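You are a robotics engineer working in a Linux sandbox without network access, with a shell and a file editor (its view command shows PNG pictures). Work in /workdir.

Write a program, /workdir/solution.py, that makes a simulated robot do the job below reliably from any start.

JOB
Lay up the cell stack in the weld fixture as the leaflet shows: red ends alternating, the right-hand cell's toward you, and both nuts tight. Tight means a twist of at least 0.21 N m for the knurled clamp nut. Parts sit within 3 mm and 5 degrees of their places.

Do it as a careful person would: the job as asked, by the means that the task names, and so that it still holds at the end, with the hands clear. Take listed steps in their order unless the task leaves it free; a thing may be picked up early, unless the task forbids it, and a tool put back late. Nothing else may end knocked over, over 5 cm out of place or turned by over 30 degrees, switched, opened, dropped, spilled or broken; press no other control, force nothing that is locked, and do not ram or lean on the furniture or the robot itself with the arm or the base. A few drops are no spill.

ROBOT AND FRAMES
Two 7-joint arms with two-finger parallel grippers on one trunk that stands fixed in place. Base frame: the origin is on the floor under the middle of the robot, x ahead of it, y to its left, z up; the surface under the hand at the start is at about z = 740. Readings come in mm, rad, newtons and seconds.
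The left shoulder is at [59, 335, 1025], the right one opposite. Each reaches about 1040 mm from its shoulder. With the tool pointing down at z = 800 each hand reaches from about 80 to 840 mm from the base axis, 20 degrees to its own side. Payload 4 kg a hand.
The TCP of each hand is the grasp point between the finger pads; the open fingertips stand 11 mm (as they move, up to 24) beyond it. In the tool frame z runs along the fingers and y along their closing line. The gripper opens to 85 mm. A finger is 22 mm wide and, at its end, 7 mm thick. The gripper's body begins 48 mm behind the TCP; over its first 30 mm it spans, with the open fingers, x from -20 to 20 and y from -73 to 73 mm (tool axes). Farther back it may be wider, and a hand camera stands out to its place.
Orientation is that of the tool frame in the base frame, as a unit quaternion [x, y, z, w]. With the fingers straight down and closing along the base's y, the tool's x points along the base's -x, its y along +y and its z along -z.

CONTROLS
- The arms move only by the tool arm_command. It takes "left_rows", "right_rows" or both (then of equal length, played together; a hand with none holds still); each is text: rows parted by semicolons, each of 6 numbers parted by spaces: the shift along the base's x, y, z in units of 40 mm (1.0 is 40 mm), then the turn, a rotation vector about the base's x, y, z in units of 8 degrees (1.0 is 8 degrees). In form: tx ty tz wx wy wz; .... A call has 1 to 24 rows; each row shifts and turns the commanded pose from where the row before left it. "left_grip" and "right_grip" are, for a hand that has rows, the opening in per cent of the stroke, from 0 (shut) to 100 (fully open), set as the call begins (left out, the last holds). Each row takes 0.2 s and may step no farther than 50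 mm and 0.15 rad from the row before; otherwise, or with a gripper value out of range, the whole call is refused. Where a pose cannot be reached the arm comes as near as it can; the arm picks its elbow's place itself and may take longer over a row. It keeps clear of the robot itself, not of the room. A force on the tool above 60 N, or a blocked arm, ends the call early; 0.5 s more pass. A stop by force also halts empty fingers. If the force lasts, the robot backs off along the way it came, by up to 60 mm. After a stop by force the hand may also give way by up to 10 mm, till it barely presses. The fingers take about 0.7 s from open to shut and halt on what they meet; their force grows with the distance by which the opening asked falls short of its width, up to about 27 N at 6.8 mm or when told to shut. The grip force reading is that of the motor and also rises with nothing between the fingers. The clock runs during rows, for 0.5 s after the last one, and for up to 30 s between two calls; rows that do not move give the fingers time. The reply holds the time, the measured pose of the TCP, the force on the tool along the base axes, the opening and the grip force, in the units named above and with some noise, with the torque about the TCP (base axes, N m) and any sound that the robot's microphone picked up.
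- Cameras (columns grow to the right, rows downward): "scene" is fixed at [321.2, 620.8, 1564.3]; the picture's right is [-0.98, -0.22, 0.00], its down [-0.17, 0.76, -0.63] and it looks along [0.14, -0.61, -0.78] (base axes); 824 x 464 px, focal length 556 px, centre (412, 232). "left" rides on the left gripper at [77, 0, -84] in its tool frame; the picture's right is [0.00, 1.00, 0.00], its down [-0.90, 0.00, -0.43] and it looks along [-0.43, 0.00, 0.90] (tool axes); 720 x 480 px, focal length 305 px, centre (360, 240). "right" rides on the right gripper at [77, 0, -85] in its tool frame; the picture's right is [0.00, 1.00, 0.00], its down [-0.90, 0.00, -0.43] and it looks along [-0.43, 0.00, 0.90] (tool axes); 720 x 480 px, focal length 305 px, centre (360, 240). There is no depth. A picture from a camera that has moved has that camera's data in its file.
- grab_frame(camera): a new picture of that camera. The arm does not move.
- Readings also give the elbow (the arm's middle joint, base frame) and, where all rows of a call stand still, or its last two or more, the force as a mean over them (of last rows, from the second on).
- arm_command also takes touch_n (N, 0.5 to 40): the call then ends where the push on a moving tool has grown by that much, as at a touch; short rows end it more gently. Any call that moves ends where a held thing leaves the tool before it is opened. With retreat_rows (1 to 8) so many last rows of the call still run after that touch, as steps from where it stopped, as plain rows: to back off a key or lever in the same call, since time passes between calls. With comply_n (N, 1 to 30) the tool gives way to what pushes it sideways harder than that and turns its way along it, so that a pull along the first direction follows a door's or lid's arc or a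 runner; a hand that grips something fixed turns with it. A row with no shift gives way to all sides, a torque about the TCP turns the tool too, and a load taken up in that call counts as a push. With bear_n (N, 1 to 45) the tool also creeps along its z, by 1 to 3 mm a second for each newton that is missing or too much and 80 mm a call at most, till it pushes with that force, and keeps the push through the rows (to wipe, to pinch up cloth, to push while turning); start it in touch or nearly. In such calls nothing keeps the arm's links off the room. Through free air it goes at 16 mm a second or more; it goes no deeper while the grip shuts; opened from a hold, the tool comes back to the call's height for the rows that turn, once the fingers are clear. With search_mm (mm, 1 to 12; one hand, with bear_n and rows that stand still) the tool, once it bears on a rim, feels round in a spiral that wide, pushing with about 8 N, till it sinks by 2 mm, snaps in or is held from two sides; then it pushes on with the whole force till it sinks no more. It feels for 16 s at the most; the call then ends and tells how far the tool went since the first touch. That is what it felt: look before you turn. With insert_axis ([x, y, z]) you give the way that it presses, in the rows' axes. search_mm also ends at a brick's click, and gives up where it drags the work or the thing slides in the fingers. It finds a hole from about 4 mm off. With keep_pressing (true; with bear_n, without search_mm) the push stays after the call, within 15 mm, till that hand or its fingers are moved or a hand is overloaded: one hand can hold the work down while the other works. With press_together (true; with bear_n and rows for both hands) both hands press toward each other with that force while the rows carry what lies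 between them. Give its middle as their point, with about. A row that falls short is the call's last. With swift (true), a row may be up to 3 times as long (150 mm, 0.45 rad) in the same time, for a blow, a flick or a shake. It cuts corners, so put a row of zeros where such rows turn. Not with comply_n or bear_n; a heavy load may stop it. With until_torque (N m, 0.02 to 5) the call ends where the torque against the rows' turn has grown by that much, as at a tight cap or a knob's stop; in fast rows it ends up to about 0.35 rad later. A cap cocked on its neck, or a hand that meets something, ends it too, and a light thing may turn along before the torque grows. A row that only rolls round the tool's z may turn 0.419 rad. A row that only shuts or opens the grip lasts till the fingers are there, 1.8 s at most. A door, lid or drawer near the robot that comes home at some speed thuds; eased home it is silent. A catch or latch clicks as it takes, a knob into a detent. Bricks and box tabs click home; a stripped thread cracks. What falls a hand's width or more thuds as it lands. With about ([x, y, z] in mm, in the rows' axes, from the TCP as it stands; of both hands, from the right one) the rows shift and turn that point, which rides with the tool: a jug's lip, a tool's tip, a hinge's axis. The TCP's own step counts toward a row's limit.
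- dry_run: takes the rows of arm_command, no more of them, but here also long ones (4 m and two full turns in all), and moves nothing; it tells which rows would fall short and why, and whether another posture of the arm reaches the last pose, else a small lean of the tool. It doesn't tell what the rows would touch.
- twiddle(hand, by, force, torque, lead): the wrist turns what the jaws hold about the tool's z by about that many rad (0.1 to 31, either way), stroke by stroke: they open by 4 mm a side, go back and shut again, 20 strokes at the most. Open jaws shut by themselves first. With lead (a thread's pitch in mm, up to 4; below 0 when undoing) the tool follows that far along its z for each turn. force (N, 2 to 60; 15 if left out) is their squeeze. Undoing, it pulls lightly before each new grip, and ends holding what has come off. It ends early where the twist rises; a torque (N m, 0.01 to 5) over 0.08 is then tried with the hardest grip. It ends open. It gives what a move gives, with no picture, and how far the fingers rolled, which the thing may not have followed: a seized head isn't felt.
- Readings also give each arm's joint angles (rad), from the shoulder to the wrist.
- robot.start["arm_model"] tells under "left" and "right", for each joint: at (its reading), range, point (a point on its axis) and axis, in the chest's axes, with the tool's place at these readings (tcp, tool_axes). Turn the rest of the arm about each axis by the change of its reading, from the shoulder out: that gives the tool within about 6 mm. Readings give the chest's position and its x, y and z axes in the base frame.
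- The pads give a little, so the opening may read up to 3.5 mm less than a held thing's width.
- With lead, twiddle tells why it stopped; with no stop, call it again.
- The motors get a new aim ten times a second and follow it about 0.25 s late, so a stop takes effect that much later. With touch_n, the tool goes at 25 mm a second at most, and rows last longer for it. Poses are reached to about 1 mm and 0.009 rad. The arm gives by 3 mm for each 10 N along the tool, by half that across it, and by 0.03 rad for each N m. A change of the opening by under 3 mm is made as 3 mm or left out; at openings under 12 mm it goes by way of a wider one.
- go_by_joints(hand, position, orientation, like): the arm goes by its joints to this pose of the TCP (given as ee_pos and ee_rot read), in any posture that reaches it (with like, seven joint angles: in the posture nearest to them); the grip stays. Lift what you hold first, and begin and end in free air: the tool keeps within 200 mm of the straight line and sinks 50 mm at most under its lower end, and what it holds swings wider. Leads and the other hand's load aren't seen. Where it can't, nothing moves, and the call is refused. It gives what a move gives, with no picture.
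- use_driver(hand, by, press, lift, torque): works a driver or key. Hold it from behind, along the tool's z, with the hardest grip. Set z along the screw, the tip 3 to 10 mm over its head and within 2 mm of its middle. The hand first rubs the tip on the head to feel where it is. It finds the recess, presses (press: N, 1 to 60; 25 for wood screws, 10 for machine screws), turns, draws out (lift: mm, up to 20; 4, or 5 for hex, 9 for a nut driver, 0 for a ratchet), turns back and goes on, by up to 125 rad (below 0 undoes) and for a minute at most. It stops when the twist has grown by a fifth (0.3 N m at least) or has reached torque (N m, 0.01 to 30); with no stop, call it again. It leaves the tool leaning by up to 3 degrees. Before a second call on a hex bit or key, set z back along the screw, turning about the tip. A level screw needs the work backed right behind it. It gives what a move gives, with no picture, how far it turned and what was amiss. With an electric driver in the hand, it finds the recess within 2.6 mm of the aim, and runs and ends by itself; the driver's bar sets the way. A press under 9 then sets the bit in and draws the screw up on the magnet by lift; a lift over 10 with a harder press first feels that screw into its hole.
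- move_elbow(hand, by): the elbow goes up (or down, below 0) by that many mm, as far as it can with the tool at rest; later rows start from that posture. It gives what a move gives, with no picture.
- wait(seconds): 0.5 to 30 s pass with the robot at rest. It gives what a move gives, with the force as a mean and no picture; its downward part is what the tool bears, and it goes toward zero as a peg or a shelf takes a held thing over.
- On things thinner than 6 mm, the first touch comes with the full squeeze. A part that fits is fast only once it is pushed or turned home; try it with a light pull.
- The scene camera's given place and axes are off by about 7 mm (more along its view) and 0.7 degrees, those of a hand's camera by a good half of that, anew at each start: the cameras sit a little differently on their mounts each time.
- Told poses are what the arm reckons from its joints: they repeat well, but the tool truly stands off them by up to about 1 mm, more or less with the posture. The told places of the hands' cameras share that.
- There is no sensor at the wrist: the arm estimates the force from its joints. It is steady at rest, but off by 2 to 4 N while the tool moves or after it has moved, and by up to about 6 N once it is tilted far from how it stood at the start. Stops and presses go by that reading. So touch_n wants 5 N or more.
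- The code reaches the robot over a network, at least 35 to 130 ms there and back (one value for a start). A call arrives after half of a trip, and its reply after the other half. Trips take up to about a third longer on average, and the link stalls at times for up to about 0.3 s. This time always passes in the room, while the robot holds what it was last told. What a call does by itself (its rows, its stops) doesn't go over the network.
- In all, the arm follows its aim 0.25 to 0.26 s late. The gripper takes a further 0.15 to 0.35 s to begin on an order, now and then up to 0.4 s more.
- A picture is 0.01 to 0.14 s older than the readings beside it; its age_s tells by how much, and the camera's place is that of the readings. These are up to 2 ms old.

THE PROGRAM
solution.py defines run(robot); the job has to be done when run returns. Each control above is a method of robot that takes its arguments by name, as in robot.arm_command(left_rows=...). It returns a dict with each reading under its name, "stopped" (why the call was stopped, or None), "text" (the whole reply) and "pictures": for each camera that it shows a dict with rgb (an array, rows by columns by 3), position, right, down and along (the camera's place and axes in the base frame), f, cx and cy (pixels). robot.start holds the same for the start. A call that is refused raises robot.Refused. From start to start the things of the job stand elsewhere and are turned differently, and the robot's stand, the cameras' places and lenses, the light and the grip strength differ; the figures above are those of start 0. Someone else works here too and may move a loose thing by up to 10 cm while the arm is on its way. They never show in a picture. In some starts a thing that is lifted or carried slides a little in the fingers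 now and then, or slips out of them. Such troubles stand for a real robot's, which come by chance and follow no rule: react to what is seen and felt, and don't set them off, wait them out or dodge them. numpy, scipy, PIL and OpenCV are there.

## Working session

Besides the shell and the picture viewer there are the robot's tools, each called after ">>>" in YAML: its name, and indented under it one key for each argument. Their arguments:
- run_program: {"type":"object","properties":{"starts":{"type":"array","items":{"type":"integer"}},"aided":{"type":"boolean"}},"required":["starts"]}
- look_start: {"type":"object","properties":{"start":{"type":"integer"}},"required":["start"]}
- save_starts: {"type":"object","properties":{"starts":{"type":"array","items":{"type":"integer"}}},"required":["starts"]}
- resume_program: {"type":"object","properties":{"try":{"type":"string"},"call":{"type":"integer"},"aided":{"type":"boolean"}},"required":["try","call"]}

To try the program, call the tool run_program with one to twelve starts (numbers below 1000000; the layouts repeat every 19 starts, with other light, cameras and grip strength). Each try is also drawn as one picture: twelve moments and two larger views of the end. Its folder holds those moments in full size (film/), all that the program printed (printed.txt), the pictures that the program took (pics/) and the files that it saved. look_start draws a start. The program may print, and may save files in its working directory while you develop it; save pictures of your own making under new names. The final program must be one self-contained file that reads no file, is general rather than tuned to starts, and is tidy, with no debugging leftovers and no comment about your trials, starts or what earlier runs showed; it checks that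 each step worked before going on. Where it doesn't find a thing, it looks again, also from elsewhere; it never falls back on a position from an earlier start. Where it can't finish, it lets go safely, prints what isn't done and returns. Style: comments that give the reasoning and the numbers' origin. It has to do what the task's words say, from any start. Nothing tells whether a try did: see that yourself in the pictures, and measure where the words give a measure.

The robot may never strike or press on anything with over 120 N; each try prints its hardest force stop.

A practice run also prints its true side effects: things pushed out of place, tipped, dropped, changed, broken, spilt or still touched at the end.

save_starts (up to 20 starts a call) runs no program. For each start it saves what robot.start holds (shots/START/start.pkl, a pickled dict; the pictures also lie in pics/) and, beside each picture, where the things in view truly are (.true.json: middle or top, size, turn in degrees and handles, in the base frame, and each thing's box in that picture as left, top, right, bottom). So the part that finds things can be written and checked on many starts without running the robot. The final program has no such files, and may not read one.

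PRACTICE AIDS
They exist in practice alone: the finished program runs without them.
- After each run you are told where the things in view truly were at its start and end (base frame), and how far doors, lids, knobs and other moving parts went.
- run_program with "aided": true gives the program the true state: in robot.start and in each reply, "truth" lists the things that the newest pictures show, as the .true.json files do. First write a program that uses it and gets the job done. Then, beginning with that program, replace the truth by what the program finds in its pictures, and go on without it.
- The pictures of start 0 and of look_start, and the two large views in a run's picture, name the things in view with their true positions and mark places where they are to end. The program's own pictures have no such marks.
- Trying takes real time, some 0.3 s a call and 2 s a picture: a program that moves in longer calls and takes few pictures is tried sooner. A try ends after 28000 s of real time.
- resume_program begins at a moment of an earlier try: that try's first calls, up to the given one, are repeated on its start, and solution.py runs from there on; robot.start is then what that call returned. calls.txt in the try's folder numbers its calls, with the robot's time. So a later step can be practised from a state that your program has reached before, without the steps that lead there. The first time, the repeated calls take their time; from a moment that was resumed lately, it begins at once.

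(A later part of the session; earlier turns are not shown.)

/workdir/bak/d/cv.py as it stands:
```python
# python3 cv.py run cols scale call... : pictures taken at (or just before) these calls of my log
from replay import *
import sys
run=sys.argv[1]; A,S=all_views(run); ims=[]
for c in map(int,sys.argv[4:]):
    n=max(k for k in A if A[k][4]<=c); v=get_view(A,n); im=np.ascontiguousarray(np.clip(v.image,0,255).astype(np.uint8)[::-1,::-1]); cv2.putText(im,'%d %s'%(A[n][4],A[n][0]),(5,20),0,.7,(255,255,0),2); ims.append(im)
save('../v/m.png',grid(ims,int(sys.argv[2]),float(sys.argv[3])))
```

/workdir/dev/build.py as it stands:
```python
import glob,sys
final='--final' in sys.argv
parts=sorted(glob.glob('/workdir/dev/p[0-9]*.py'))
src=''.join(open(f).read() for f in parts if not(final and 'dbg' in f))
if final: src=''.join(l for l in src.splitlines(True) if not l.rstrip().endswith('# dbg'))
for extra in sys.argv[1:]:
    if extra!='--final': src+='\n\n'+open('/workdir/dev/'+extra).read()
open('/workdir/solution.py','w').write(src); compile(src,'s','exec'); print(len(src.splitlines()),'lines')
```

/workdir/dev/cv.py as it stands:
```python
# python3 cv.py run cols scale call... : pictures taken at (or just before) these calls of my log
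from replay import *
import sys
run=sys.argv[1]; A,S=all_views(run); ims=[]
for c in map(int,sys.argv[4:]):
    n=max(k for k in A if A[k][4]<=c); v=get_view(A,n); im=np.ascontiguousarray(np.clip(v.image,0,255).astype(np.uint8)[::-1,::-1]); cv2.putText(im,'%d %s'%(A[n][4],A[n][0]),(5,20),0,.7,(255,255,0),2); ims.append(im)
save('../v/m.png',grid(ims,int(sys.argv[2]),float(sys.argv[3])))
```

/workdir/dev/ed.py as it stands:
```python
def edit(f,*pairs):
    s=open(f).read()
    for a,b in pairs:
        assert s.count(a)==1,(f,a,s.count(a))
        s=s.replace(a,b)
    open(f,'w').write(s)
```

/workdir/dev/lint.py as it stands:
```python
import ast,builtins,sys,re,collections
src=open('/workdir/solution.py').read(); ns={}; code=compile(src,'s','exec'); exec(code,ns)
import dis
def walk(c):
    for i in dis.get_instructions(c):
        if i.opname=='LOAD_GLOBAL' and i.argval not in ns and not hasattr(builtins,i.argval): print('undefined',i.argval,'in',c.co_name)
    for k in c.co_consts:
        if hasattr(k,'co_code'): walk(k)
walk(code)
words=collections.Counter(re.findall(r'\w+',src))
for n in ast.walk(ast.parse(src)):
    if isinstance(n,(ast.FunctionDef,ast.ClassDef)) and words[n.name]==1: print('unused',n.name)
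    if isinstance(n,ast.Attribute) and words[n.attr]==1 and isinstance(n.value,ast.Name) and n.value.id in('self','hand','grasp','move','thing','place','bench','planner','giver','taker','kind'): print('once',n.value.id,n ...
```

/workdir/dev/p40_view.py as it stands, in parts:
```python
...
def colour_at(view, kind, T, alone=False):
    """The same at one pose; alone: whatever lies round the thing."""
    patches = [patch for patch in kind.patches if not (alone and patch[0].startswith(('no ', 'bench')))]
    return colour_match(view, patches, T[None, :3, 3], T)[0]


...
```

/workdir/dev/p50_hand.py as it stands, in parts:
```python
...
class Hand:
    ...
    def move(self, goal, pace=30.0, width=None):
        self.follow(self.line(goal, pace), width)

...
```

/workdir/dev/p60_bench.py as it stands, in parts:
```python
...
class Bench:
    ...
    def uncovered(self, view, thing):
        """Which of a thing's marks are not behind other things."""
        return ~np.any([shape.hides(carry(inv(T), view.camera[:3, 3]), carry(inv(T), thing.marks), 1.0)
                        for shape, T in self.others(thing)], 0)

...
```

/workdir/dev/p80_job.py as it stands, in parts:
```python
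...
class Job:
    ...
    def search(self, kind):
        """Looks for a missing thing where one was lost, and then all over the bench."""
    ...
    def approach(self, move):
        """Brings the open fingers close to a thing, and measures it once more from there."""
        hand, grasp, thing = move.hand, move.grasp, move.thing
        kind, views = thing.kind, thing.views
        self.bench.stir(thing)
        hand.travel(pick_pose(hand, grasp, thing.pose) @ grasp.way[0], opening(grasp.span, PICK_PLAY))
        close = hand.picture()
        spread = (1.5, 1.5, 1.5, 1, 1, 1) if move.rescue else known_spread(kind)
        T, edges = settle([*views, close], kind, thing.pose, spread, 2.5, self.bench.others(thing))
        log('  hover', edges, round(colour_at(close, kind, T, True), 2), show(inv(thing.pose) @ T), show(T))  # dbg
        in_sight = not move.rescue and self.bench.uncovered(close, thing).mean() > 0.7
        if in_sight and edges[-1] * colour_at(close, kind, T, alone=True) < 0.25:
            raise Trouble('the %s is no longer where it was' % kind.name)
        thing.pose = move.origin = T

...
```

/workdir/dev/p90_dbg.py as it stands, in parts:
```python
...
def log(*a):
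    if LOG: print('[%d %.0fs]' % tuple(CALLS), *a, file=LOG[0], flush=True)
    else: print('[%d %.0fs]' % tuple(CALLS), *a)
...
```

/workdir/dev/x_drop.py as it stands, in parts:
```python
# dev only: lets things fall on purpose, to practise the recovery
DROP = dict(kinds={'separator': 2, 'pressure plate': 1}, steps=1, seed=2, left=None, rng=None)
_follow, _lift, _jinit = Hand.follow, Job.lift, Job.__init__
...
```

```bash
cd /workdir/dev; cat > t58.py <<'EOF'
# slips by grasp over all runs
import glob,re,collections,sys
C=collections.defaultdict(lambda:[0,0,[]])
for f in sorted(glob.glob('../runs/*/log.txt')):
    run=f.split('/')[2]
    if int(run[:3])<int(sys.argv[1]): continue
    cur=None; n=0
    for l in open(f):
        m=re.match(r'\[\d+ \d+s\] (\S.*?) +(RESCUE )? ?(RELAY )?(left|right) cost \S+ (\w+) side (\[[^\]]*\]) w (\d+) depth (\S+) lean (\S+)',l)
        if m: cur=(m[1].split()[-1],bool(m[2]),m[7]); inj=False; lean=m[9]
        if 'INJECT' in l: inj=True
        if '  gripped' in l and cur: C[cur][0]+=1; n+=1; force=l.split()[4]
        if 'slipped out' in l and cur and not inj: C[cur][1]+=1; C[cur][2].append('%s#%d(%s,%s)'%(run.replace('_start',':'),n,force,lean))
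for k,v in sorted(C.items()): print(k,v[0],v[1],' '.join(v[2]))
EOF
python3 t58.py 10; grep -v "  new\|spot\|  rack\|calibrated\|anchor\|  held\|hover\|inspect\|not allowed\|TRUTH gauge" ../runs/029_start37/log.txt | grep -B4 -A3 "TROUBLE" | cut -c1-230 | head -60
```

```text
('bridge', False, '16') 20 0 
('bridge', False, '24') 6 2 029:38#14(20.2,6) 029:38#16(20.6,0)
('busbar', False, '29') 3 0 
('carrier', False, '22') 8 0 
('cell', False, '26') 2 0 
('cell', True, '20') 2 0 
('lug', False, '16') 17 0 
('nut', False, '30') 19 0 
('plate', False, '8') 47 4 023:14#6(27.7,18) 028:33#8(23.3,36) 028:35#6(24.9,18) 029:41#5(19.9,12)
('plate', True, '8') 13 2 022:14#5(27.4,0) 022:14#7(25.3,0)
('plate', True, '83') 2 0 
('right', False, '26') 53 3 029:37#6(35.9,12) 029:37#7(36.3,12) 029:37#10(36.0,12)
('right', True, '26') 1 0 
('separator', False, '3') 93 3 022:14#11(22.9,18) 023:14#4(22.9,18) 028:35#3(20.0,18)
('separator', True, '3') 13 0 
('separator', True, '80') 16 1 024:21#3(22.8,10)
[180 287s]   seated [0.62 0.61] 0.61 (-0.38 0.15 -2.05 | -0.06 -0.09 -0.07) [0.61 0.58 0.42 0.36 0.2  0.22 0.26 0.24]
[182 292s] cell 3 from the right   left cost 1.3 place side [  0   0  91   0   0 180] w 26 depth 14.0 lean 12 (416.43 408.65 739.91 | 0.46 0.09 -36.58) -> (496.78 -48.85 754.00 | 0.00 0.00 179.98)
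[190 303s]   gripped 26.4 35.9 [-0.7 -2.1  0.4] (-0.08 -0.04 0.37 | 0.14 -0.02 0.16)
[191 304s]    !! arm_command stopped in row 5 (left hand): the held thing left the tool; the commanded pose is now the measured one []
[191 304s] TROUBLE the cell slipped out of the fingers
[201 323s] cell 3 from the right   left cost 1.6 place side [ 0  0 91  0  0  0] w 26 depth 14.0 lean 12 (531.40 235.09 746.02 | 0.09 0.28 0.06) -> (496.78 -48.85 754.00 | 0.00 0.00 179.98)
[209 335s]   gripped 26.4 36.3 [ 0.9 -3.9 -0.1] (0.21 0.71 0.09 | -0.33 -0.14 -0.16)
[212 343s]    !! arm_command stopped in row 21 (left hand): the held thing left the tool; the commanded pose is now the measured one []
[212 343s] TROUBLE the cell slipped out of the fingers
[221 361s]   sighting cell [510.2   36.17 740.  ] 0.35 (607.86 75.42 746.59 | -39.99 0.16 172.47) TRUTH (array([ 0.24, -1.17,  0.02]), 41, 82.0)
[230 414s]   sighting cell [603.93  46.44 740.  ] 0.38 (608.04 75.24 746.39 | -40.34 0.06 172.48) TRUTH (array([ 0.02, -0.75,  0.41]), 41, 82.0)
[232 448s] cell 3 from the right RESCUE  right cost 3.3 place side [-32   0  91   0   0   0] w 26 depth 26.0 lean 0 (608.04 75.24 746.39 | -40.34 0.06 172.48) -> (496.78 -48.85 754.00 | 0.00 0.00 179.98)
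--
[290 541s]   seated [0.61 0.64] 0.62 (-1.35 -1.03 -0.87 | -0.39 0.26 0.35) [0.62 0.62 0.62 0.45 0.25 0.17 0.17 0.17]
[291 541s] cell 2 from the right   left cost 0.6 place side [ 0  0 91  0  0  0] w 26 depth 14.0 lean 12 (531.88 119.86 745.41 | 0.57 -0.12 0.01) -> (496.77 -79.18 754.00 | 0.00 0.00 -0.02)
[299 552s]   gripped 26.4 36.0 [-0.4 -3.2 -0.6] (-0.49 0.22 -0.33 | -0.10 0.06 -0.27)
[300 554s]    !! arm_command stopped in row 5 (left hand): the held thing left the tool; the commanded pose is now the measured one []
[300 554s] TROUBLE the cell slipped out of the fingers
[312 583s] cell 2 from the right   right cost 4.3 place side [ 0  0 91  0  0  0] w 26 depth 14.0 lean 30 (522.30 118.39 745.24 | -0.05 -0.03 0.41) -> (496.77 -79.18 754.00 | 0.00 0.00 -0.02)
[320 595s]   gripped 26.4 35.6 [0.7 0.2 1.1] (0.25 0.53 0.46 | 0.09 0.25 0.43)
[325 602s]   in hand (-0.67 -0.06 0.42 | -0.04 -0.04 0.02) w 26.4
--
[639 1425s]   in hand (-0.05 0.01 0.08 | -0.00 -0.00 0.04) w 16.0
[640 1428s]   fed False short 0 (-0.13 -0.43 -0.24 | 0.14 -0.06 -0.02) [-1.3 -1.4  4.4]
[647 1435s]   seated [0.72 0.74] 0.73 (0.43 0.04 -0.11 | 0.16 -0.93 0.12) [0.69 0.73]
[648 1435s] black lug   left cost 1.8 place side [  0   0  22   0   0 180] w 16 depth 14.7 lean 0 (289.15 192.38 740.11 | 0.02 0.06 -171.97) -> (441.79 -18.50 848.80 | 0.00 0.00 179.98)
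[653 1444s] TROUBLE the black pole lug is no longer where it was
[654 1444s] black lug   left cost 2.0 place side [   0    0   22    0    0 -120] w 16 depth 14.7 lean 0 (289.20 192.18 740.12 | 0.01 0.06 -172.43) -> (441.79 -18.50 848.80 | 0.00 0.00 179.98)
[663 1458s]   gripped 15.6 35.2 [-1.5 -2.6 -0.3] (0.19 -0.82 -0.08 | -0.02 0.09 -0.01)
[668 1465s]   in hand (-0.54 -0.04 0.16 | -0.01 0.05 1.03) w 15.6
```

```bash
cd /workdir/dev; python3 t58.py 0 | grep "bridge\|busbar"; for r in 37 40 41; do grep -B3 -A6 "no longer" ../runs/029_start$r/log.txt | grep -v "  held\|anchor" | cut -c1-200; echo; done; grep -h "  hover" ../runs/029*/log.txt | python3 -c "
import sys,re
v=[]
for l in sys.stdin:
    m=re.search(r'hover \[([^\]]*)\] (\S+)',l); e=list(map(float,m[1].split())); v.append((round(e[-1]*float(m[2]),2),e[-1],float(m[2])))
print(sorted(v)[:14],len(v))"
```

```text
('bridge', False, '16') 20 0 
('bridge', False, '24') 6 2 029:38#14(20.2,6) 029:38#16(20.6,0)
('busbar', False, '29') 3 0 
[648 1435s] black lug   left cost 1.8 place side [  0   0  22   0   0 180] w 16 depth 14.7 lean 0 (289.15 192.38 740.11 | 0.02 0.06 -171.97) -> (441.79 -18.50 848.80 | 0.00 0.00 179.98)
[650 1440s]   inspect True (-0.02 0.21 0.01 | -0.01 -0.00 -0.46)
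[653 1444s]   hover [0.71 0.63] 0.26 (0.25 -0.03 -0.10 | -0.02 0.00 -0.09) (288.95 192.18 740.02 | -0.01 0.06 -172.52)
[653 1444s] TROUBLE the black pole lug is no longer where it was
[654 1444s] black lug   left cost 2.0 place side [   0    0   22    0    0 -120] w 16 depth 14.7 lean 0 (289.20 192.18 740.12 | 0.01 0.06 -172.43) -> (441.79 -18.50 848.80 | 0.00 0.00 179.98)
[657 1450s]   inspect True (0.31 -0.16 -0.00 | -0.00 -0.00 0.22)
[660 1453s]   hover [0.75 0.69] 0.95 (0.08 0.03 -0.02 | -0.07 0.00 0.03) (288.81 192.26 740.09 | -0.07 0.06 -172.18)
[663 1458s]   gripped 15.6 35.2 [-1.5 -2.6 -0.3] (0.19 -0.82 -0.08 | -0.02 0.09 -0.01)
[668 1465s]   in hand (-0.54 -0.04 0.16 | -0.01 0.05 1.03) w 15.6

[396 610s] carrier   right cost 0.4 place side [  0   0  25   0   0 -90] w 22 depth 14.0 lean 0 (493.50 -438.83 741.16 | -0.19 0.12 -12.67) -> (645.93 -65.80 845.00 | 0.00 0.00 -0.08)
[398 612s]   inspect True (0.14 0.97 -0.30 | 0.24 -0.00 0.12)
[402 616s]   hover [0.61 0.07] 0.16 (-0.03 -0.09 -0.22 | 0.03 -0.01 0.02) (493.80 -437.99 740.64 | 0.08 0.11 -12.54)
[402 616s] TROUBLE the busbar carrier is no longer where it was
[403 616s] carrier   right cost 4.0 place side [ 0  0 25  0  0 90] w 22 depth 14.0 lean 0 (493.85 -437.91 740.86 | 0.05 0.11 -12.55) -> (645.93 -65.80 845.00 | 0.00 0.00 -0.08)
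[407 626s]   FORGET busbar carrier (493.85 -437.91 740.86 | 0.05 0.11 -12.55) [0.03] True
[407 626s]   new busbar carrier (491.81 -348.14 740.32 | -0.16 0.05 -12.50) 0.65
[407 626s]   inspect False (0.00 0.00 0.00 | 0.00 0.00 0.00)
[408 626s] carrier   right cost 0.4 place side [  0   0  25   0   0 -90] w 22 depth 14.0 lean 0 (491.81 -348.14 740.32 | -0.16 0.05 -12.50) -> (645.93 -65.80 845.00 | 0.00 0.00 -0.08)
[411 634s]   inspect True (0.80 0.28 -0.05 | 0.01 0.00 0.16)
--
[483 929s] right nut   right cost 3.9 place side [ 0  0 16  0  0  0] w 30 depth 11.5 lean 0 (513.89 -36.74 739.84 | -0.02 -0.08 0.00) -> (645.80 -161.80 865.00 | 0.00 0.00 179.92)
[485 933s]   inspect True (0.77 0.36 -0.00 | -0.00 -0.00 0.00)
[488 936s]   hover [0.77 0.43] 0.26 (-0.16 -0.08 -0.07 | -0.01 -0.00 0.00) (514.50 -36.46 739.77 | -0.03 -0.08 0.00)
[488 936s] TROUBLE the clamp nut is no longer where it was
[489 936s] STAGE clamp nut   right cost 5.3 place side [  0   0  16   0   0 180] w 30 depth 11.5 lean -12 (514.66 -36.38 739.84 | -0.02 -0.08 0.00) -> (465.79 -165.54 740.00 | 0.00 0.00 0.00)
[493 950s]   inspect True (-0.62 0.17 0.02 | -0.00 0.00 -0.00)
[496 954s]   hover [0.65 0.68] 1.0 (-0.18 -0.04 0.05 | 0.01 0.00 0.00) (513.86 -36.25 739.91 | -0.01 -0.08 0.00)
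[499 959s]   gripped 29.5 35.7 [-0.3 -0.3  0.3] (0.44 0.63 0.20 | -0.20 -0.02 -0.25)
[504 966s]   in hand (-0.04 -0.05 -0.10 | 0.01 0.01 0.00) w 29.5

[392 640s] left nut   right cost 1.0 place side [   0    0   16    0    0 -150] w 30 depth 11.5 lean 0 (434.91 -60.01 739.81 | 0.06 0.08 0.00) -> (598.40 -18.91 865.00 | 0.00 0.00 0.11)
[394 646s]   inspect True (0.48 0.48 0.01 | -0.00 0.00 -0.00)
[397 649s]   hover [0.79 0.03] 0.26 (0.02 0.01 -0.00 | -0.01 0.00 -0.00) (435.41 -59.52 739.82 | 0.05 0.08 0.00)
[397 649s] TROUBLE the clamp nut is no longer where it was
[398 649s] left nut   right cost 1.5 place side [  0   0  16   0   0 -30] w 30 depth 11.5 lean 0 (435.39 -59.54 739.82 | 0.06 0.08 0.00) -> (598.40 -18.91 865.00 | 0.00 0.00 -89.89)
[401 657s]   FORGET clamp nut (435.39 -59.54 739.82 | 0.06 0.08 0.00) [0.01] True
[401 657s]   new clamp nut (403.71 -108.06 740.29 | -0.02 -0.02 0.00) 0.75
[401 657s]   inspect False (0.00 0.00 0.00 | 0.00 0.00 0.00)
[403 663s] left nut   left cost 1.0 place side [  0   0  16   0   0 120] w 30 depth 11.5 lean 0 (403.71 -108.06 740.29 | -0.02 -0.02 0.00) -> (598.40 -18.91 865.00 | 0.00 0.00 0.11)
[405 668s]   inspect True (-0.21 -0.15 -0.01 | -0.00 -0.00 0.00)

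[(0.01, 0.03, 0.26), (0.01, 0.07, 0.16), (0.11, 0.43, 0.26), (0.16, 0.63, 0.26), (0.29, 0.42, 0.69), (0.33, 0.42, 0.79), (0.35, 0.39, 0.91), (0.36, 0.49, 0.73), (0.37, 0.42, 0.87), (0.38, 0.38, 1.0), (0.38, 0.48, 0.8), (0.39, 0.46, 0.84), (0.39, 0.47, 0.84), (0.4, 0.4, 1.0)] 117
```

```bash
cd /workdir/dev; python3 cv.py 029_start37 1 0.9 653; cp ../v/m.png ../v/a.png; python3 cv.py 029_start40 1 0.9 488; python3 -c "
import cv2,numpy as np
cv2.imwrite('../v/m.png',np.hstack([cv2.imread('../v/a.png'),cv2.imread('../v/m.png')]))"; sed -n '/^def make_nut/,/^def make_bridge/p;/^def make_lug/,/^def make_rack/p' p30*.py
```

```text
def make_nut():
    kind = Kind('clamp nut', 2, 15.5, 0, 1.5, ('brass',))
    for z, face in ((15, Z), (0.5, -Z)):
        kind.ring(0, 0, z, 14.65, face)
        kind.ring(0, 0, z, 4.4, face)
    kind.rod(0, 0, 14.5, 0, 15)
    kind.coat_rod('brass', 14, 0, 15)
    kind.paint_ring('brass', 10, 10, 15)
    kind.paint_ring('no brass', 25, 25, 10)
    kind.paint_ring('bench', 27, 27, 8)
    return kind


def make_lug(name, colour):
def make_lug(name, colour):
    kind = Kind(name, 1, 22.2, 180, 1.2, (colour, 'metal'))
    kind = Kind(name, 1, 22.2, 180, 1.2, (colour, 'metal'))
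    kind.frame(0, 0, 2, 12, 10.5)
    kind.frame(0, 0, 2, 12, 10.5)
    kind.frame(0, 0, 0, 12, 10.5, -Z)
    kind.frame(0, 0, 0, 12, 10.5, -Z)
    kind.solid((-12, -10.5, 0), (12, 10.5, 2))
    kind.solid((-12, -10.5, 0), (12, 10.5, 2))
    kind.coat('metal', *kind.boxes[0], (-Z,))
    kind.coat('metal', *kind.boxes[0], (-Z,))
    kind.rod(0, 0, 7.75, 2, 20.3)
    kind.rod(0, 0, 7.75, 2, 20.3)
    kind.coat_rod(colour, 7.5, 3, 20.3)
    kind.coat_rod(colour, 7.5, 3, 20.3)
    kind.ring(0, 0, 20.3, 7.75)
    kind.ring(0, 0, 20.3, 7.75)
    kind.ring(0, 0, 22.2, 4)
    kind.ring(0, 0, 22.2, 4)
    kind.paint_ring(colour, 6.2, 6.2, 19)
    kind.paint_ring(colour, 6.2, 6.2, 19)
    kind.paint('metal', (0,), (0,), 22.2)
    kind.paint('metal', (0,), (0,), 22.2)
    kind.paint('metal', (-9.5, 9.5), (-8, 8), 2)
    kind.paint('metal', (-9.5, 9.5), (-8, 8), 2)
    kind.paint_ring('bench', 24, 24, 6)
    kind.paint_ring('bench', 24, 24, 6)
    return kind
    return kind




def make_bridge():
def make_bridge():
    kind = Kind('bridge busbar', 3, 20, 180, 1.5, ('orange', 'metal'))
    kind.frame(0, 0, 2.5, 12, 26)
    kind.frame(0, 0, 0, 12, 26, -Z)
    kind.solid((-12, -26, 0), (12, 26, 2.4))
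    kind.coat('metal', *kind.boxes[0], (-Z,))
    kind.block((-12, -7.9, 2.5), (12, 7.9, 17.8))
    kind.coat('orange', *kind.boxes[1], (X, -X, Y, -Y))
    kind.paint('orange', (0, -8, 8), (0, -4, 4), 19)
    for a in (-1, 1):
        kind.paint('metal', (-8, 0, 8), (a * 17, a * 23), 2.5)
    kind.paint_ring('bench', 24, 38, 5)
    return kind


FIXTURE, LEAFLET = make_fixture(), make_leaflet()
SEPARATOR = make_sheet('separator', 3, 3, 80, 'yellow', 'yellow')
PLATE = make_sheet('pressure plate', 2, 7.6, 83.5, 'pale', 'grey')
CELL, CARRIER, NUT, BRIDGE = make_cell(), make_carrier(), make_nut(), make_bridge()
RED_LUG, BLACK_LUG = make_lug('red pole lug', 'red'), make_lug('black pole lug', 'dark')
SHEETS, LUGS, BUSBARS = (SEPARATOR, PLATE), (RED_LUG, BLACK_LUG), (BRIDGE, RED_LUG, BLACK_LUG)
PARTS = (CELL, CARRIER, SEPARATOR, PLATE, BRIDGE, NUT, RED_LUG, BLACK_LUG)      # large ones first
RACKS = (make_rack('sheet rack', 75, 100, 30, [(y, 5, PLATE) if abs(y) == 80 else (y, 2.3, SEPARATOR) for y in range(-80, 81, 40)]),
         make_rack('cell rack', 80, 116, 21, [(y, 14.25, CELL) for y in range(-87, 88, 58)]))


def fingertip(width):
    """How far the fingertips stand beyond the TCP: the fingers swing on links 57 mm long."""
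    return math.sqrt(57.15 ** 2 - (36.6 - (85 - width) / 2) ** 2) - 32.9


def make_fingers(width):
    """The fingers and their links at an opening, in the tool frame."""
    shape, tip, half = Shape(2.0), fingertip(width), width / 2
    shape.solid((-20, -40, -90), (20, 40, -52))
    for a in (-1, 1):
        for half_x, y0, y1, z0, z1 in ((11, half, half + 7.5, tip - 7, tip),
                                       (11, half, half + 12, tip - 41, tip - 7),
                                       (13.5, half, half + 21, tip - 46, tip - 41),
                                       (13.5, half, half + 31, tip - 62, tip - 46),
                                       (18, half / 2, 62 + width / 7, -100, tip - 58)):
            shape.solid((-half_x, a * y0, z0), (half_x, a * y1, z1))
    return shape


@functools.lru_cache(64)
def make_gripper(width):
    """The fingers with the gripper's body, the camera and the wrist."""
    shape = make_fingers(width)
    shape.solid((-55, -45, -130), (45, 45, -80))
    shape.solid((60, -25, -125), (102, 25, -80))
    shape.solid((-55, -55, -310), (88, 55, -125))
    return shape


def make_open_pads():
    """The edges of the open fingers that show their place to the hand's own camera."""
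    shape = Shape(1.0)
    for a in (-1, 1):
        shape.edge((-11, a * 42.55, -24), (-11, a * 42.55, 8), -a * Y, -a * Y)
        shape.edge((-8, a * 42.55, 11), (8, a * 42.55, 11), -a * Y, -a * Y)
        shape.edge((11, a * 43.9, -26.5), (11, a * 48.8, -26.5), X, X)
        for y in (43.9, 48.8):
            shape.edge((11, a * y, -26.5), (11, a * y, 7), X, X)
    return shape
```

View /workdir/v/m.png

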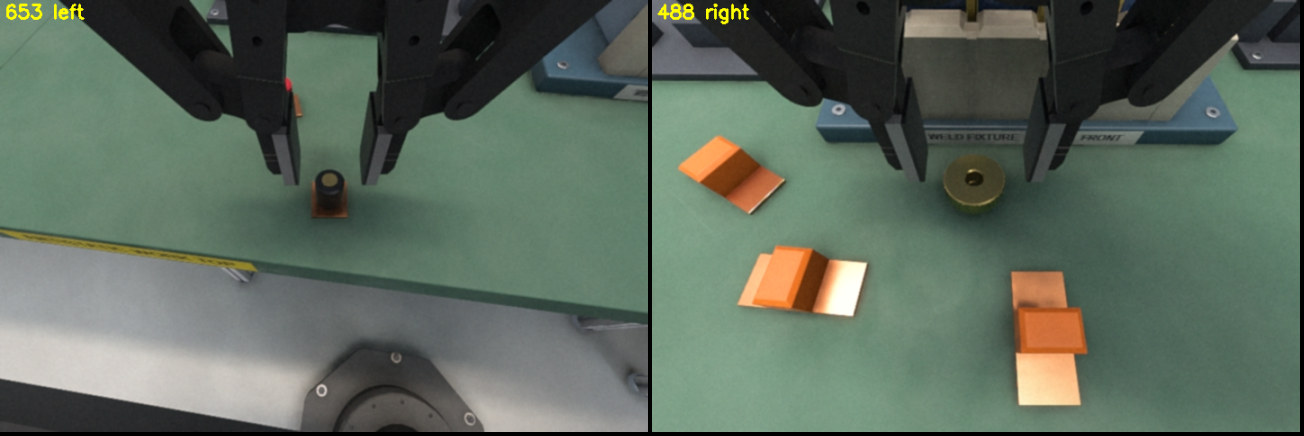

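```bash
cd /workdir/dev; cat > /tmp/e.py <<'EOF'
from ed import edit
edit('p80_job.py', ('''        in_sight = not move.rescue and self.bench.uncovered(close, thing).mean() > 0.7
        if in_sight and edges[-1] * colour_at(close, kind, T, alone=True) < 0.25:
''','''        # Metal mirrors the black gripper from here, so edges have to tell: 0.4 or more are met if it is there.
        if edges[-1] < 0.22 and not move.rescue and self.bench.uncovered(close, thing).mean() > 0.7:
'''))
edit('x_drop.py', ("kinds={'separator': 2, 'pressure plate': 1}, steps=1, seed=2","kinds={'cell': 1, 'busbar carrier': 1, 'clamp nut': 1, 'bridge busbar': 1, 'red pole lug': 1}, steps=9, seed=3"))
EOF
PYTHONPATH=. python3 /tmp/e.py; python3 build.py x_drop.py; python3 lint.py
```

```text
2495 lines
unused run
unused restore
unused __getattr__
```

>>> run_program:
  starts: [42,43,44,45,46,47]
  aided: true

```text
start 42: the program ran to its end; ended at 4576 s after 1356 calls; force stops 0; side effects: none; picture: runs/030_start42/film.png
truly, at the start (base frame, mm): prismatic cell middle [648.0, 380.0, 787.0], turned -139.0 degrees; prismatic cell middle [682.0, 184.0, 793.0], turned -90.0 degrees; prismatic cell middle [682.0, 126.0, 793.0], turned -90.0 degrees; prismatic cell middle [682.0, 68.0, 793.0], turned -90.0 degrees; pressure plate middle [692.0, -295.0, 788.0], turned -90.0 degrees; pressure plate middle [692.0, -455.0, 788.0], turned -90.0 degrees; insulating separator middle [692.0, -333.0, 786.0], turned -90.0 degrees; insulating separator middle [692.0, -376.0, 786.0], turned -90.0 degrees; insulating separator middle [692.0, -413.0, 786.0], turned -90.0 degrees; busbar carrier middle [502.0, -409.0, 753.0], turned -85.0 degrees; bridge busbar middle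 [547.0, 159.0, 750.0], turned -145.0 degrees; bridge busbar middle [524.0, 54.0, 750.0], turned -173.0 degrees; bridge busbar middle [455.0, 164.0, 750.0], turned 122.0 degrees; black pole lug middle [504.0, -24.0, 751.0], turned 51.0 degrees; red pole lug middle [441.0, -48.0, 751.0], turned -123.0 degrees; knurled clamp nut middle [472.0, -123.0, 748.0], turned 51.0 degrees
truly, at the end (base frame, mm): prismatic cell middle [491.0, 369.0, 753.0], turned 77.0 degrees; pressure plate middle [647.0, -51.0, 796.0], turned -90.0 degrees; busbar carrier middle [502.0, -409.0, 753.0], turned -85.0 degrees; bridge busbar middle [547.0, 159.0, 750.0], turned -145.0 degrees; bridge busbar middle [524.0, 54.0, 750.0], turned -173.0 degrees; bridge busbar middle [455.0, 164.0, 750.0], turned 122.0 degrees; black pole lug middle [504.0, -24.0, 751.0], turned 51.0 degrees; red pole lug middle [441.0, -48.0, 751.0], turned -123.0 degrees; knurled clamp nut middle [472.0, -123.0, 748.0], turned 51.0 degrees; coding peg middle [572.0, 565.0, 765.0], turned -90.0 degrees; socket screw middle [562.0, 620.0, 761.0], turned -90.0 degrees; socket screw middle [607.0, 620.0, 761.0], turned -90.0 degrees; socket screw middle [562.0, 665.0, 761.0], turned -90.0 degrees; socket screw middle [607.0, 665.0, 761.0], turned -90.0 degrees; stop post middle [652.0, 620.0, 762.0], turned -90.0 degrees; stop post middle [652.0, 665.0, 762.0], turned -90.0 degrees
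Trouble: the cell slipped out of the fingers
Trouble: the cell could not be taken as it lay
Trouble: the cell could not be taken as it lay
Trouble: the cell could not be taken as it lay
Trouble: the cell could not be taken as it lay
Trouble: the cell could not be taken as it lay
Trouble: the cell could not be taken as it lay
Trouble: the cell could not be taken as it lay
Trouble: the cell could not be taken as it lay
Trouble: the cell could not be taken as it lay
Trouble: the cell could not be taken as it lay
Trouble: the cell could not be taken as it lay
Trouble: the cell could not be taken as it lay
Trouble: the cell could not be taken as it lay
Trouble: the cell could not be taken as it lay
Trouble: the cell could not be taken as it lay
Giving up: a step could not be finished
Not in place: cell 4 from the right, carrier, left nut, right nut, far left bridge, far right bridge, near bridge, black lug, red lug

start 43: the program ran to its end; ended at 2383 s after 831 calls; force stops 0; side effects: none; picture: runs/030_start43/film.png
truly, at the start (base frame, mm): prismatic cell middle [582.0, 192.0, 793.0], turned -90.0 degrees; prismatic cell middle [582.0, 134.0, 793.0], turned -90.0 degrees; prismatic cell middle [582.0, 76.0, 793.0], turned -90.0 degrees; prismatic cell middle [582.0, 18.0, 793.0], turned -90.0 degrees; pressure plate middle [592.0, -345.0, 788.0], turned -90.0 degrees; pressure plate middle [592.0, -505.0, 788.0], turned -90.0 degrees; insulating separator middle [592.0, -384.0, 786.0], turned -90.0 degrees; insulating separator middle [592.0, -426.0, 786.0], turned -90.0 degrees; insulating separator middle [592.0, -464.0, 786.0], turned -90.0 degrees; busbar carrier middle [392.0, -420.0, 753.0], turned -90.0 degrees; bridge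 busbar middle [443.0, 142.0, 750.0], turned -132.0 degrees; bridge busbar middle [362.0, -94.0, 750.0], turned -87.0 degrees; bridge busbar middle [437.0, -6.0, 750.0], turned -115.0 degrees; black pole lug middle [371.0, 43.0, 751.0], turned 101.0 degrees; red pole lug middle [708.0, -113.0, 751.0], turned -172.0 degrees; knurled clamp nut middle [358.0, -31.0, 748.0], turned -91.0 degrees
truly, at the end (base frame, mm): prismatic cell middle [548.0, -180.0, 801.0], turned -90.0 degrees; prismatic cell middle [548.0, -210.0, 801.0], turned 90.0 degrees; prismatic cell middle [547.0, -150.0, 801.0], turned 90.0 degrees; prismatic cell middle [546.0, -119.0, 801.0], turned -90.0 degrees; pressure plate middle [548.0, -228.0, 796.0], turned -90.0 degrees; pressure plate middle [546.0, -101.0, 796.0], turned -90.0 degrees; insulating separator middle [548.0, -195.0, 794.0], turned -90.0 degrees; insulating separator middle [547.0, -134.0, 794.0], turned -90.0 degrees; insulating separator middle [547.0, -165.0, 794.0], turned -90.0 degrees; busbar carrier middle [547.0, -164.0, 858.0], turned -90.0 degrees; bridge busbar middle [492.0, -163.0, 859.0], turned -90.0 degrees; bridge busbar middle [602.0, -194.0, 859.0], turned -90.0 degrees; bridge busbar middle [603.0, -134.0, 859.0], turned -90.0 degrees; black pole lug middle [493.0, -118.0, 860.0], turned 91.0 degrees; red pole lug middle [491.0, -210.0, 860.0], turned 88.0 degrees; knurled clamp nut middle [547.0, -261.0, 863.0], turned -92.0 degrees
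Trouble: the cell slipped out of the fingers
Trouble: the busbar carrier slipped out of the fingers
Trouble: the clamp nut slipped out of the fingers
Trouble: the clamp nut could not be taken as it lay
Trouble: the clamp nut could not be taken as it lay
Trouble: the clamp nut could not be taken as it lay
Trouble: the clamp nut could not be taken as it lay
Trouble: the clamp nut could not be taken as it lay
Trouble: the clamp nut could not be taken as it lay
Trouble: the clamp nut could not be taken as it lay
Trouble: the bridge busbar slipped out of the fingers
Trouble: the red pole lug slipped out of the fingers
The stack is laid up and both nuts are tight.

start 44: the program ran to its end; ended at 1288 s after 526 calls; force stops 0; side effects: none; picture: runs/030_start44/film.png
truly, at the start (base frame, mm): prismatic cell middle [632.0, 242.0, 793.0], turned -90.0 degrees; prismatic cell middle [632.0, 184.0, 793.0], turned -90.0 degrees; prismatic cell middle [632.0, 126.0, 793.0], turned -90.0 degrees; prismatic cell middle [632.0, 68.0, 793.0], turned -90.0 degrees; pressure plate middle [642.0, -295.0, 788.0], turned -90.0 degrees; pressure plate middle [642.0, -455.0, 788.0], turned -90.0 degrees; insulating separator middle [642.0, -334.0, 786.0], turned -90.0 degrees; insulating separator middle [642.0, -376.0, 786.0], turned -90.0 degrees; insulating separator middle [642.0, -414.0, 786.0], turned -90.0 degrees; busbar carrier middle [453.0, -431.0, 753.0], turned -85.0 degrees; bridge busbar middle [516.0, 317.0, 750.0], turned 21.0 degrees; bridge busbar middle [415.0, 47.0, 750.0], turned 80.0 degrees; bridge busbar middle [425.0, 140.0, 750.0], turned 54.0 degrees; black pole lug middle [489.0, 76.0, 751.0], turned -57.0 degrees; red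 pole lug middle [406.0, -56.0, 751.0], turned -80.0 degrees; knurled clamp nut middle [376.0, -131.0, 748.0], turned 74.0 degrees
truly, at the end (base frame, mm): prismatic cell middle [596.0, -69.0, 801.0], turned -90.0 degrees; prismatic cell middle [596.0, -99.0, 801.0], turned 90.0 degrees; prismatic cell middle [598.0, -130.0, 801.0], turned -90.0 degrees; prismatic cell middle [596.0, -160.0, 801.0], turned 90.0 degrees; pressure plate middle [596.0, -51.0, 796.0], turned -90.0 degrees; pressure plate middle [597.0, -178.0, 796.0], turned -90.0 degrees; insulating separator middle [598.0, -145.0, 794.0], turned -90.0 degrees; insulating separator middle [597.0, -115.0, 794.0], turned -90.0 degrees; insulating separator middle [597.0, -84.0, 794.0], turned -90.0 degrees; busbar carrier middle [453.0, -431.0, 753.0], turned -85.0 degrees; bridge busbar middle [516.0, 317.0, 750.0], turned 21.0 degrees; bridge busbar middle [415.0, 47.0, 750.0], turned 80.0 degrees; bridge busbar middle [425.0, 140.0, 750.0], turned 54.0 degrees; black pole lug middle [489.0, 76.0, 751.0], turned -57.0 degrees; red pole lug middle [406.0, -56.0, 751.0], turned -80.0 degrees; knurled clamp nut middle [376.0, -131.0, 748.0], turned 74.0 degrees
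Trouble: the separator is no longer where it was
Trouble: the separator slipped out of the fingers
Trouble: the cell slipped out of the fingers
Trouble: the cell 2 from the right does not sit right
Trouble: the cell could not be taken as it lay
Trouble: the cell could not be taken as it lay
Trouble: the cell could not be taken as it lay
Trouble: the cell could not be taken as it lay
Trouble: the cell could not be taken as it lay
Trouble: the cell could not be taken as it lay
Trouble: the cell could not be taken as it lay
Trouble: the cell could not be taken as it lay
Trouble: the cell could not be taken as it lay
Trouble: the cell could not be taken as it lay
Trouble: the cell could not be taken as it lay
Trouble: the cell could not be taken as it lay
Trouble: the cell could not be taken as it lay
Trouble: the cell could not be taken as it lay
Giving up: a step could not be finished
Not in place: cell 2 from the right, carrier, left nut, right nut, far left bridge, far right bridge, near bridge, black lug, red lug

start 45: the program ran to its end; ended at 6338 s after 2026 calls; force stops 0; side effects: none; picture: runs/030_start45/film.png
truly, at the start (base frame, mm): prismatic cell middle [780.0, 345.0, 787.0], turned 3.0 degrees; prismatic cell middle [682.0, 234.0, 793.0], turned -90.0 degrees; prismatic cell middle [682.0, 176.0, 793.0], turned -90.0 degrees; prismatic cell middle [682.0, 118.0, 793.0], turned -90.0 degrees; pressure plate middle [692.0, -245.0, 788.0], turned -90.0 degrees; pressure plate middle [692.0, -405.0, 788.0], turned -90.0 degrees; insulating separator middle [692.0, -284.0, 786.0], turned -90.0 degrees; insulating separator middle [692.0, -326.0, 786.0], turned -90.0 degrees; insulating separator middle [692.0, -364.0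, 786.0], turned -90.0 degrees; busbar carrier middle [498.0, -336.0, 753.0], turned -87.0 degrees; bridge busbar middle [681.0, 389.0, 750.0], turned -103.0 degrees; bridge busbar middle [447.0, 222.0, 750.0], turned -158.0 degrees; bridge busbar middle [420.0, 48.0, 750.0], turned -71.0 degrees; black pole lug middle [498.0, 296.0, 751.0], turned -75.0 degrees; red pole lug middle [501.0, 121.0, 751.0], turned 79.0 degrees; knurled clamp nut middle [521.0, -5.0, 748.0], turned 167.0 degrees
truly, at the end (base frame, mm): prismatic cell middle [648.0, -80.0, 801.0], turned -90.0 degrees; prismatic cell middle [853.0, 82.0, 753.0], turned 3.0 degrees; prismatic cell middle [648.0, -49.0, 801.0], turned 90.0 degrees; prismatic cell middle [647.0, -111.0, 801.0], turned 90.0 degrees; pressure plate middle [648.0, -1.0, 796.0], turned -90.0 degrees; pressure plate middle [648.0, -128.0, 796.0], turned -90.0 degrees; insulating separator middle [648.0, -65.0, 794.0], turned -90.0 degrees; insulating separator middle [648.0, -96.0, 794.0], turned -90.0 degrees; insulating separator middle [647.0, -34.0, 794.0], turned -90.0 degrees; busbar carrier middle [498.0, -336.0, 753.0], turned -87.0 degrees; bridge busbar middle [681.0, 389.0, 750.0], turned -103.0 degrees; bridge busbar middle [447.0, 222.0, 750.0], turned -158.0 degrees; bridge busbar middle [420.0, 48.0, 750.0], turned -71.0 degrees; black pole lug middle [498.0, 296.0, 751.0], turned -75.0 degrees; red pole lug middle [501.0, 121.0, 751.0], turned 79.0 degrees; knurled clamp nut middle [521.0, -5.0, 748.0], turned 167.0 degrees
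Trouble: the cell slipped out of the fingers
Trouble: the cell could not be taken as it lay
Trouble: no cell was found
Trouble: no cell was found
Trouble: no cell was found
Trouble: no cell was found
Trouble: no cell was found
Trouble: no cell was found
Trouble: no cell was found
Trouble: no cell was found
Trouble: no cell was found
Trouble: no cell was found
Trouble: no cell was found
Trouble: no cell was found
Trouble: the cell could not be taken as it lay
Trouble: the cell could not be taken as it lay
Giving up: a step could not be finished
Not in place: cell 4 from the right, carrier, left nut, right nut, far left bridge, far right bridge, near bridge, black lug, red lug

start 46: the program ran to its end; ended at 1541 s after 681 calls; force stops 0; side effects: none; picture: runs/030_start46/film.png
truly, at the start (base frame, mm): prismatic cell middle [877.0, 253.0, 787.0], turned 88.0 degrees; prismatic cell middle [682.0, 234.0, 793.0], turned -90.0 degrees; prismatic cell middle [682.0, 176.0, 793.0], turned -90.0 degrees; prismatic cell middle [682.0, 118.0, 793.0], turned -90.0 degrees; pressure plate middle [692.0, -245.0, 788.0], turned -90.0 degrees; pressure plate middle [692.0, -405.0, 788.0], turned -90.0 degrees; insulating separator middle [692.0, -283.0, 786.0], turned -90.0 degrees; insulating separator middle [692.0, -326.0, 786.0], turned -90.0 degrees; insulating separator middle [692.0, -363.0, 786.0], turned -90.0 degrees; busbar carrier middle [501.0, -356.0, 753.0], turned 87.0 degrees; bridge busbar middle [486.0, 121.0, 750.0], turned 39.0 degrees; bridge busbar middle [768.0, 57.0, 750.0], turned -110.0 degrees; bridge busbar middle [489.0, -81.0, 750.0], turned -24.0 degrees; black pole lug middle [546.0, 97.0, 751.0], turned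 38.0 degrees; red pole lug middle [427.0, 181.0, 751.0], turned -84.0 degrees; knurled clamp nut middle [476.0, 48.0, 748.0], turned -4.0 degrees
truly, at the end (base frame, mm): prismatic cell middle [648.0, -19.0, 801.0], turned -90.0 degrees; prismatic cell middle [647.0, -50.0, 801.0], turned 90.0 degrees; prismatic cell middle [646.0, -110.0, 801.0], turned 90.0 degrees; prismatic cell middle [647.0, -80.0, 801.0], turned -90.0 degrees; pressure plate middle [647.0, -1.0, 796.0], turned -90.0 degrees; pressure plate middle [647.0, -128.0, 796.0], turned -90.0 degrees; insulating separator middle [647.0, -65.0, 794.0], turned -90.0 degrees; insulating separator middle [648.0, -34.0, 794.0], turned -90.0 degrees; insulating separator middle [647.0, -95.0, 794.0], turned -90.0 degrees; busbar carrier middle [648.0, -65.0, 858.0], turned -90.0 degrees; bridge busbar middle [486.0, 121.0, 750.0], turned 39.0 degrees; bridge busbar middle [832.0, -25.0, 751.0], turned 98.0 degrees; bridge busbar middle [489.0, -81.0, 750.0], turned -24.0 degrees; black pole lug middle [546.0, 97.0, 751.0], turned 38.0 degrees; red pole lug middle [427.0, 181.0, 751.0], turned -84.0 degrees; knurled clamp nut middle [647.0, 31.0, 862.0], turned -108.0 degrees
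Trouble: the bridge busbar slipped out of the fingers
Trouble: the cell slipped out of the fingers
Trouble: the busbar carrier slipped out of the fingers
Trouble: the clamp nut slipped out of the fingers
Trouble: the clamp nut could not be taken as it lay
Trouble: the clamp nut could not be taken as it lay
Trouble: the clamp nut could not be taken as it lay
Trouble: the clamp nut could not be taken as it lay
Trouble: the clamp nut could not be taken as it lay
Trouble: the clamp nut could not be taken as it lay
Trouble: the clamp nut could not be taken as it lay
Trouble: the clamp nut could not be taken as it lay
Trouble: the clamp nut could not be taken as it lay
Trouble: the clamp nut could not be taken as it lay
Trouble: the clamp nut could not be taken as it lay
Trouble: the clamp nut could not be taken as it lay
Trouble: the clamp nut could not be taken as it lay
Trouble: the clamp nut could not be taken as it lay
Trouble: the clamp nut could not be taken as it lay
Giving up: a step could not be finished
Not in place: right nut, far left bridge, far right bridge, near bridge, black lug, red lug

start 47: the program ran to its end; ended at 6499 s after 2395 calls; force stops 0; side effects: st lug red on the floor; picture: runs/030_start47/film.png
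truly, at the start (base frame, mm): prismatic cell middle [665.0, 457.0, 753.0], turned 122.0 degrees; prismatic cell middle [632.0, 284.0, 793.0], turned -90.0 degrees; prismatic cell middle [632.0, 226.0, 793.0], turned -90.0 degrees; prismatic cell middle [675.0, 118.0, 787.0], turned -90.0 degrees; pressure plate middle [642.0, -195.0, 788.0], turned -90.0 degrees; pressure plate middle [642.0, -355.0, 788.0], turned -90.0 degrees; insulating separator middle [642.0, -234.0, 786.0], turned -90.0 degrees; insulating separator middle [642.0, -276.0, 786.0], turned -90.0 degrees; insulating separator middle [642.0, -314.0, 786.0], turned -90.0 degrees; busbar carrier middle [461.0, -317.0, 753.0], turned -93.0 degrees; bridge busbar middle [426.0, 340.0, 750.0], turned -16.0 degrees; bridge busbar middle [420.0, 119.0, 750.0], turned 86.0 degrees; bridge busbar middle [396.0, 4.0, 750.0], turned 94.0 degrees; black pole lug middle [438.0, 213.0, 751.0], turned 68.0 degrees; red pole lug middle [424.0, -150.0, 751.0], turned 91.0 degrees; knurled clamp nut middle [483.0, -58.0, 748.0], turned 60.0 degrees
truly, at the end (base frame, mm): prismatic cell middle [596.0, 31.0, 801.0], turned -90.0 degrees; prismatic cell middle [598.0, 0.0, 801.0], turned 90.0 degrees; pressure plate middle [597.0, 48.0, 796.0], turned -90.0 degrees; insulating separator middle [597.0, 15.0, 794.0], turned -90.0 degrees; busbar carrier middle [597.0, -15.0, 858.0], turned -90.0 degrees; bridge busbar middle [543.0, -15.0, 859.0], turned -90.0 degrees; bridge busbar middle [653.0, 15.0, 859.0], turned 90.0 degrees; black pole lug middle [543.0, 31.0, 860.0], turned 89.0 degrees; red pole lug middle [346.0, -222.0, 10.0], turned -165.0 degrees; knurled clamp nut middle [597.0, 81.0, 862.0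], turned -130.0 degrees; hex key middle [622.0, 665.0, 796.0], turned 0.0 degrees; coding peg middle [522.0, 665.0, 765.0], turned -90.0 degrees; stop post middle [602.0, 720.0, 762.0], turned -90.0 degrees; stop post middle [647.0, 720.0, 762.0], turned -90.0 degrees; stop post middle [602.0, 765.0, 762.0], turned -90.0 degrees
Trouble: the cell slipped out of the fingers
Trouble: the cell could not be taken as it lay
Trouble: the busbar carrier slipped out of the fingers
Trouble: the clamp nut slipped out of the fingers
Trouble: the bridge busbar slipped out of the fingers
Trouble: the red pole lug slipped out of the fingers
Trouble: no red pole lug was found
Trouble: no red pole lug was found
Trouble: no red pole lug was found
Trouble: no red pole lug was found
Trouble: no red pole lug was found
Trouble: no red pole lug was found
Trouble: no red pole lug was found
Trouble: no red pole lug was found
Trouble: no red pole lug was found
Trouble: no red pole lug was found
Trouble: no red pole lug was found
Trouble: no red pole lug was found
Trouble: no red pole lug was found
Trouble: no red pole lug was found
Giving up: a step could not be finished
Not in place: red lug
```

```bash
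cd /workdir/dev; cat > lg2.sh <<'EOF'
#!/bin/bash
# lg2.sh RUN from to : filtered log
grep -v "  new\|spot\|  rack\|calibrated\|anchor\|  held\|hover\|inspect\|not allowed\|TRUTH gauge\|in hand" ../runs/$1/log.txt | awk -F'[][ ]' -v a=$2 -v b=$3 '$2>=a && $2<=b' | cut -c1-${4:-220}
EOF
chmod +x lg2.sh; n=$(grep -m1 INJECT ../runs/030_start42/log.txt | cut -d' ' -f1 | tr -d '['); ./lg2.sh 030_start42 $n 560 | grep -v "seated\|fed\|gripped" | head -32; echo; grep -c "not allowed" ../runs/030_start42/log.txt; ./lg2.sh 030_start44 200 400 | grep -A14 -B8 -m1 "does not sit"
```

```text
0
```

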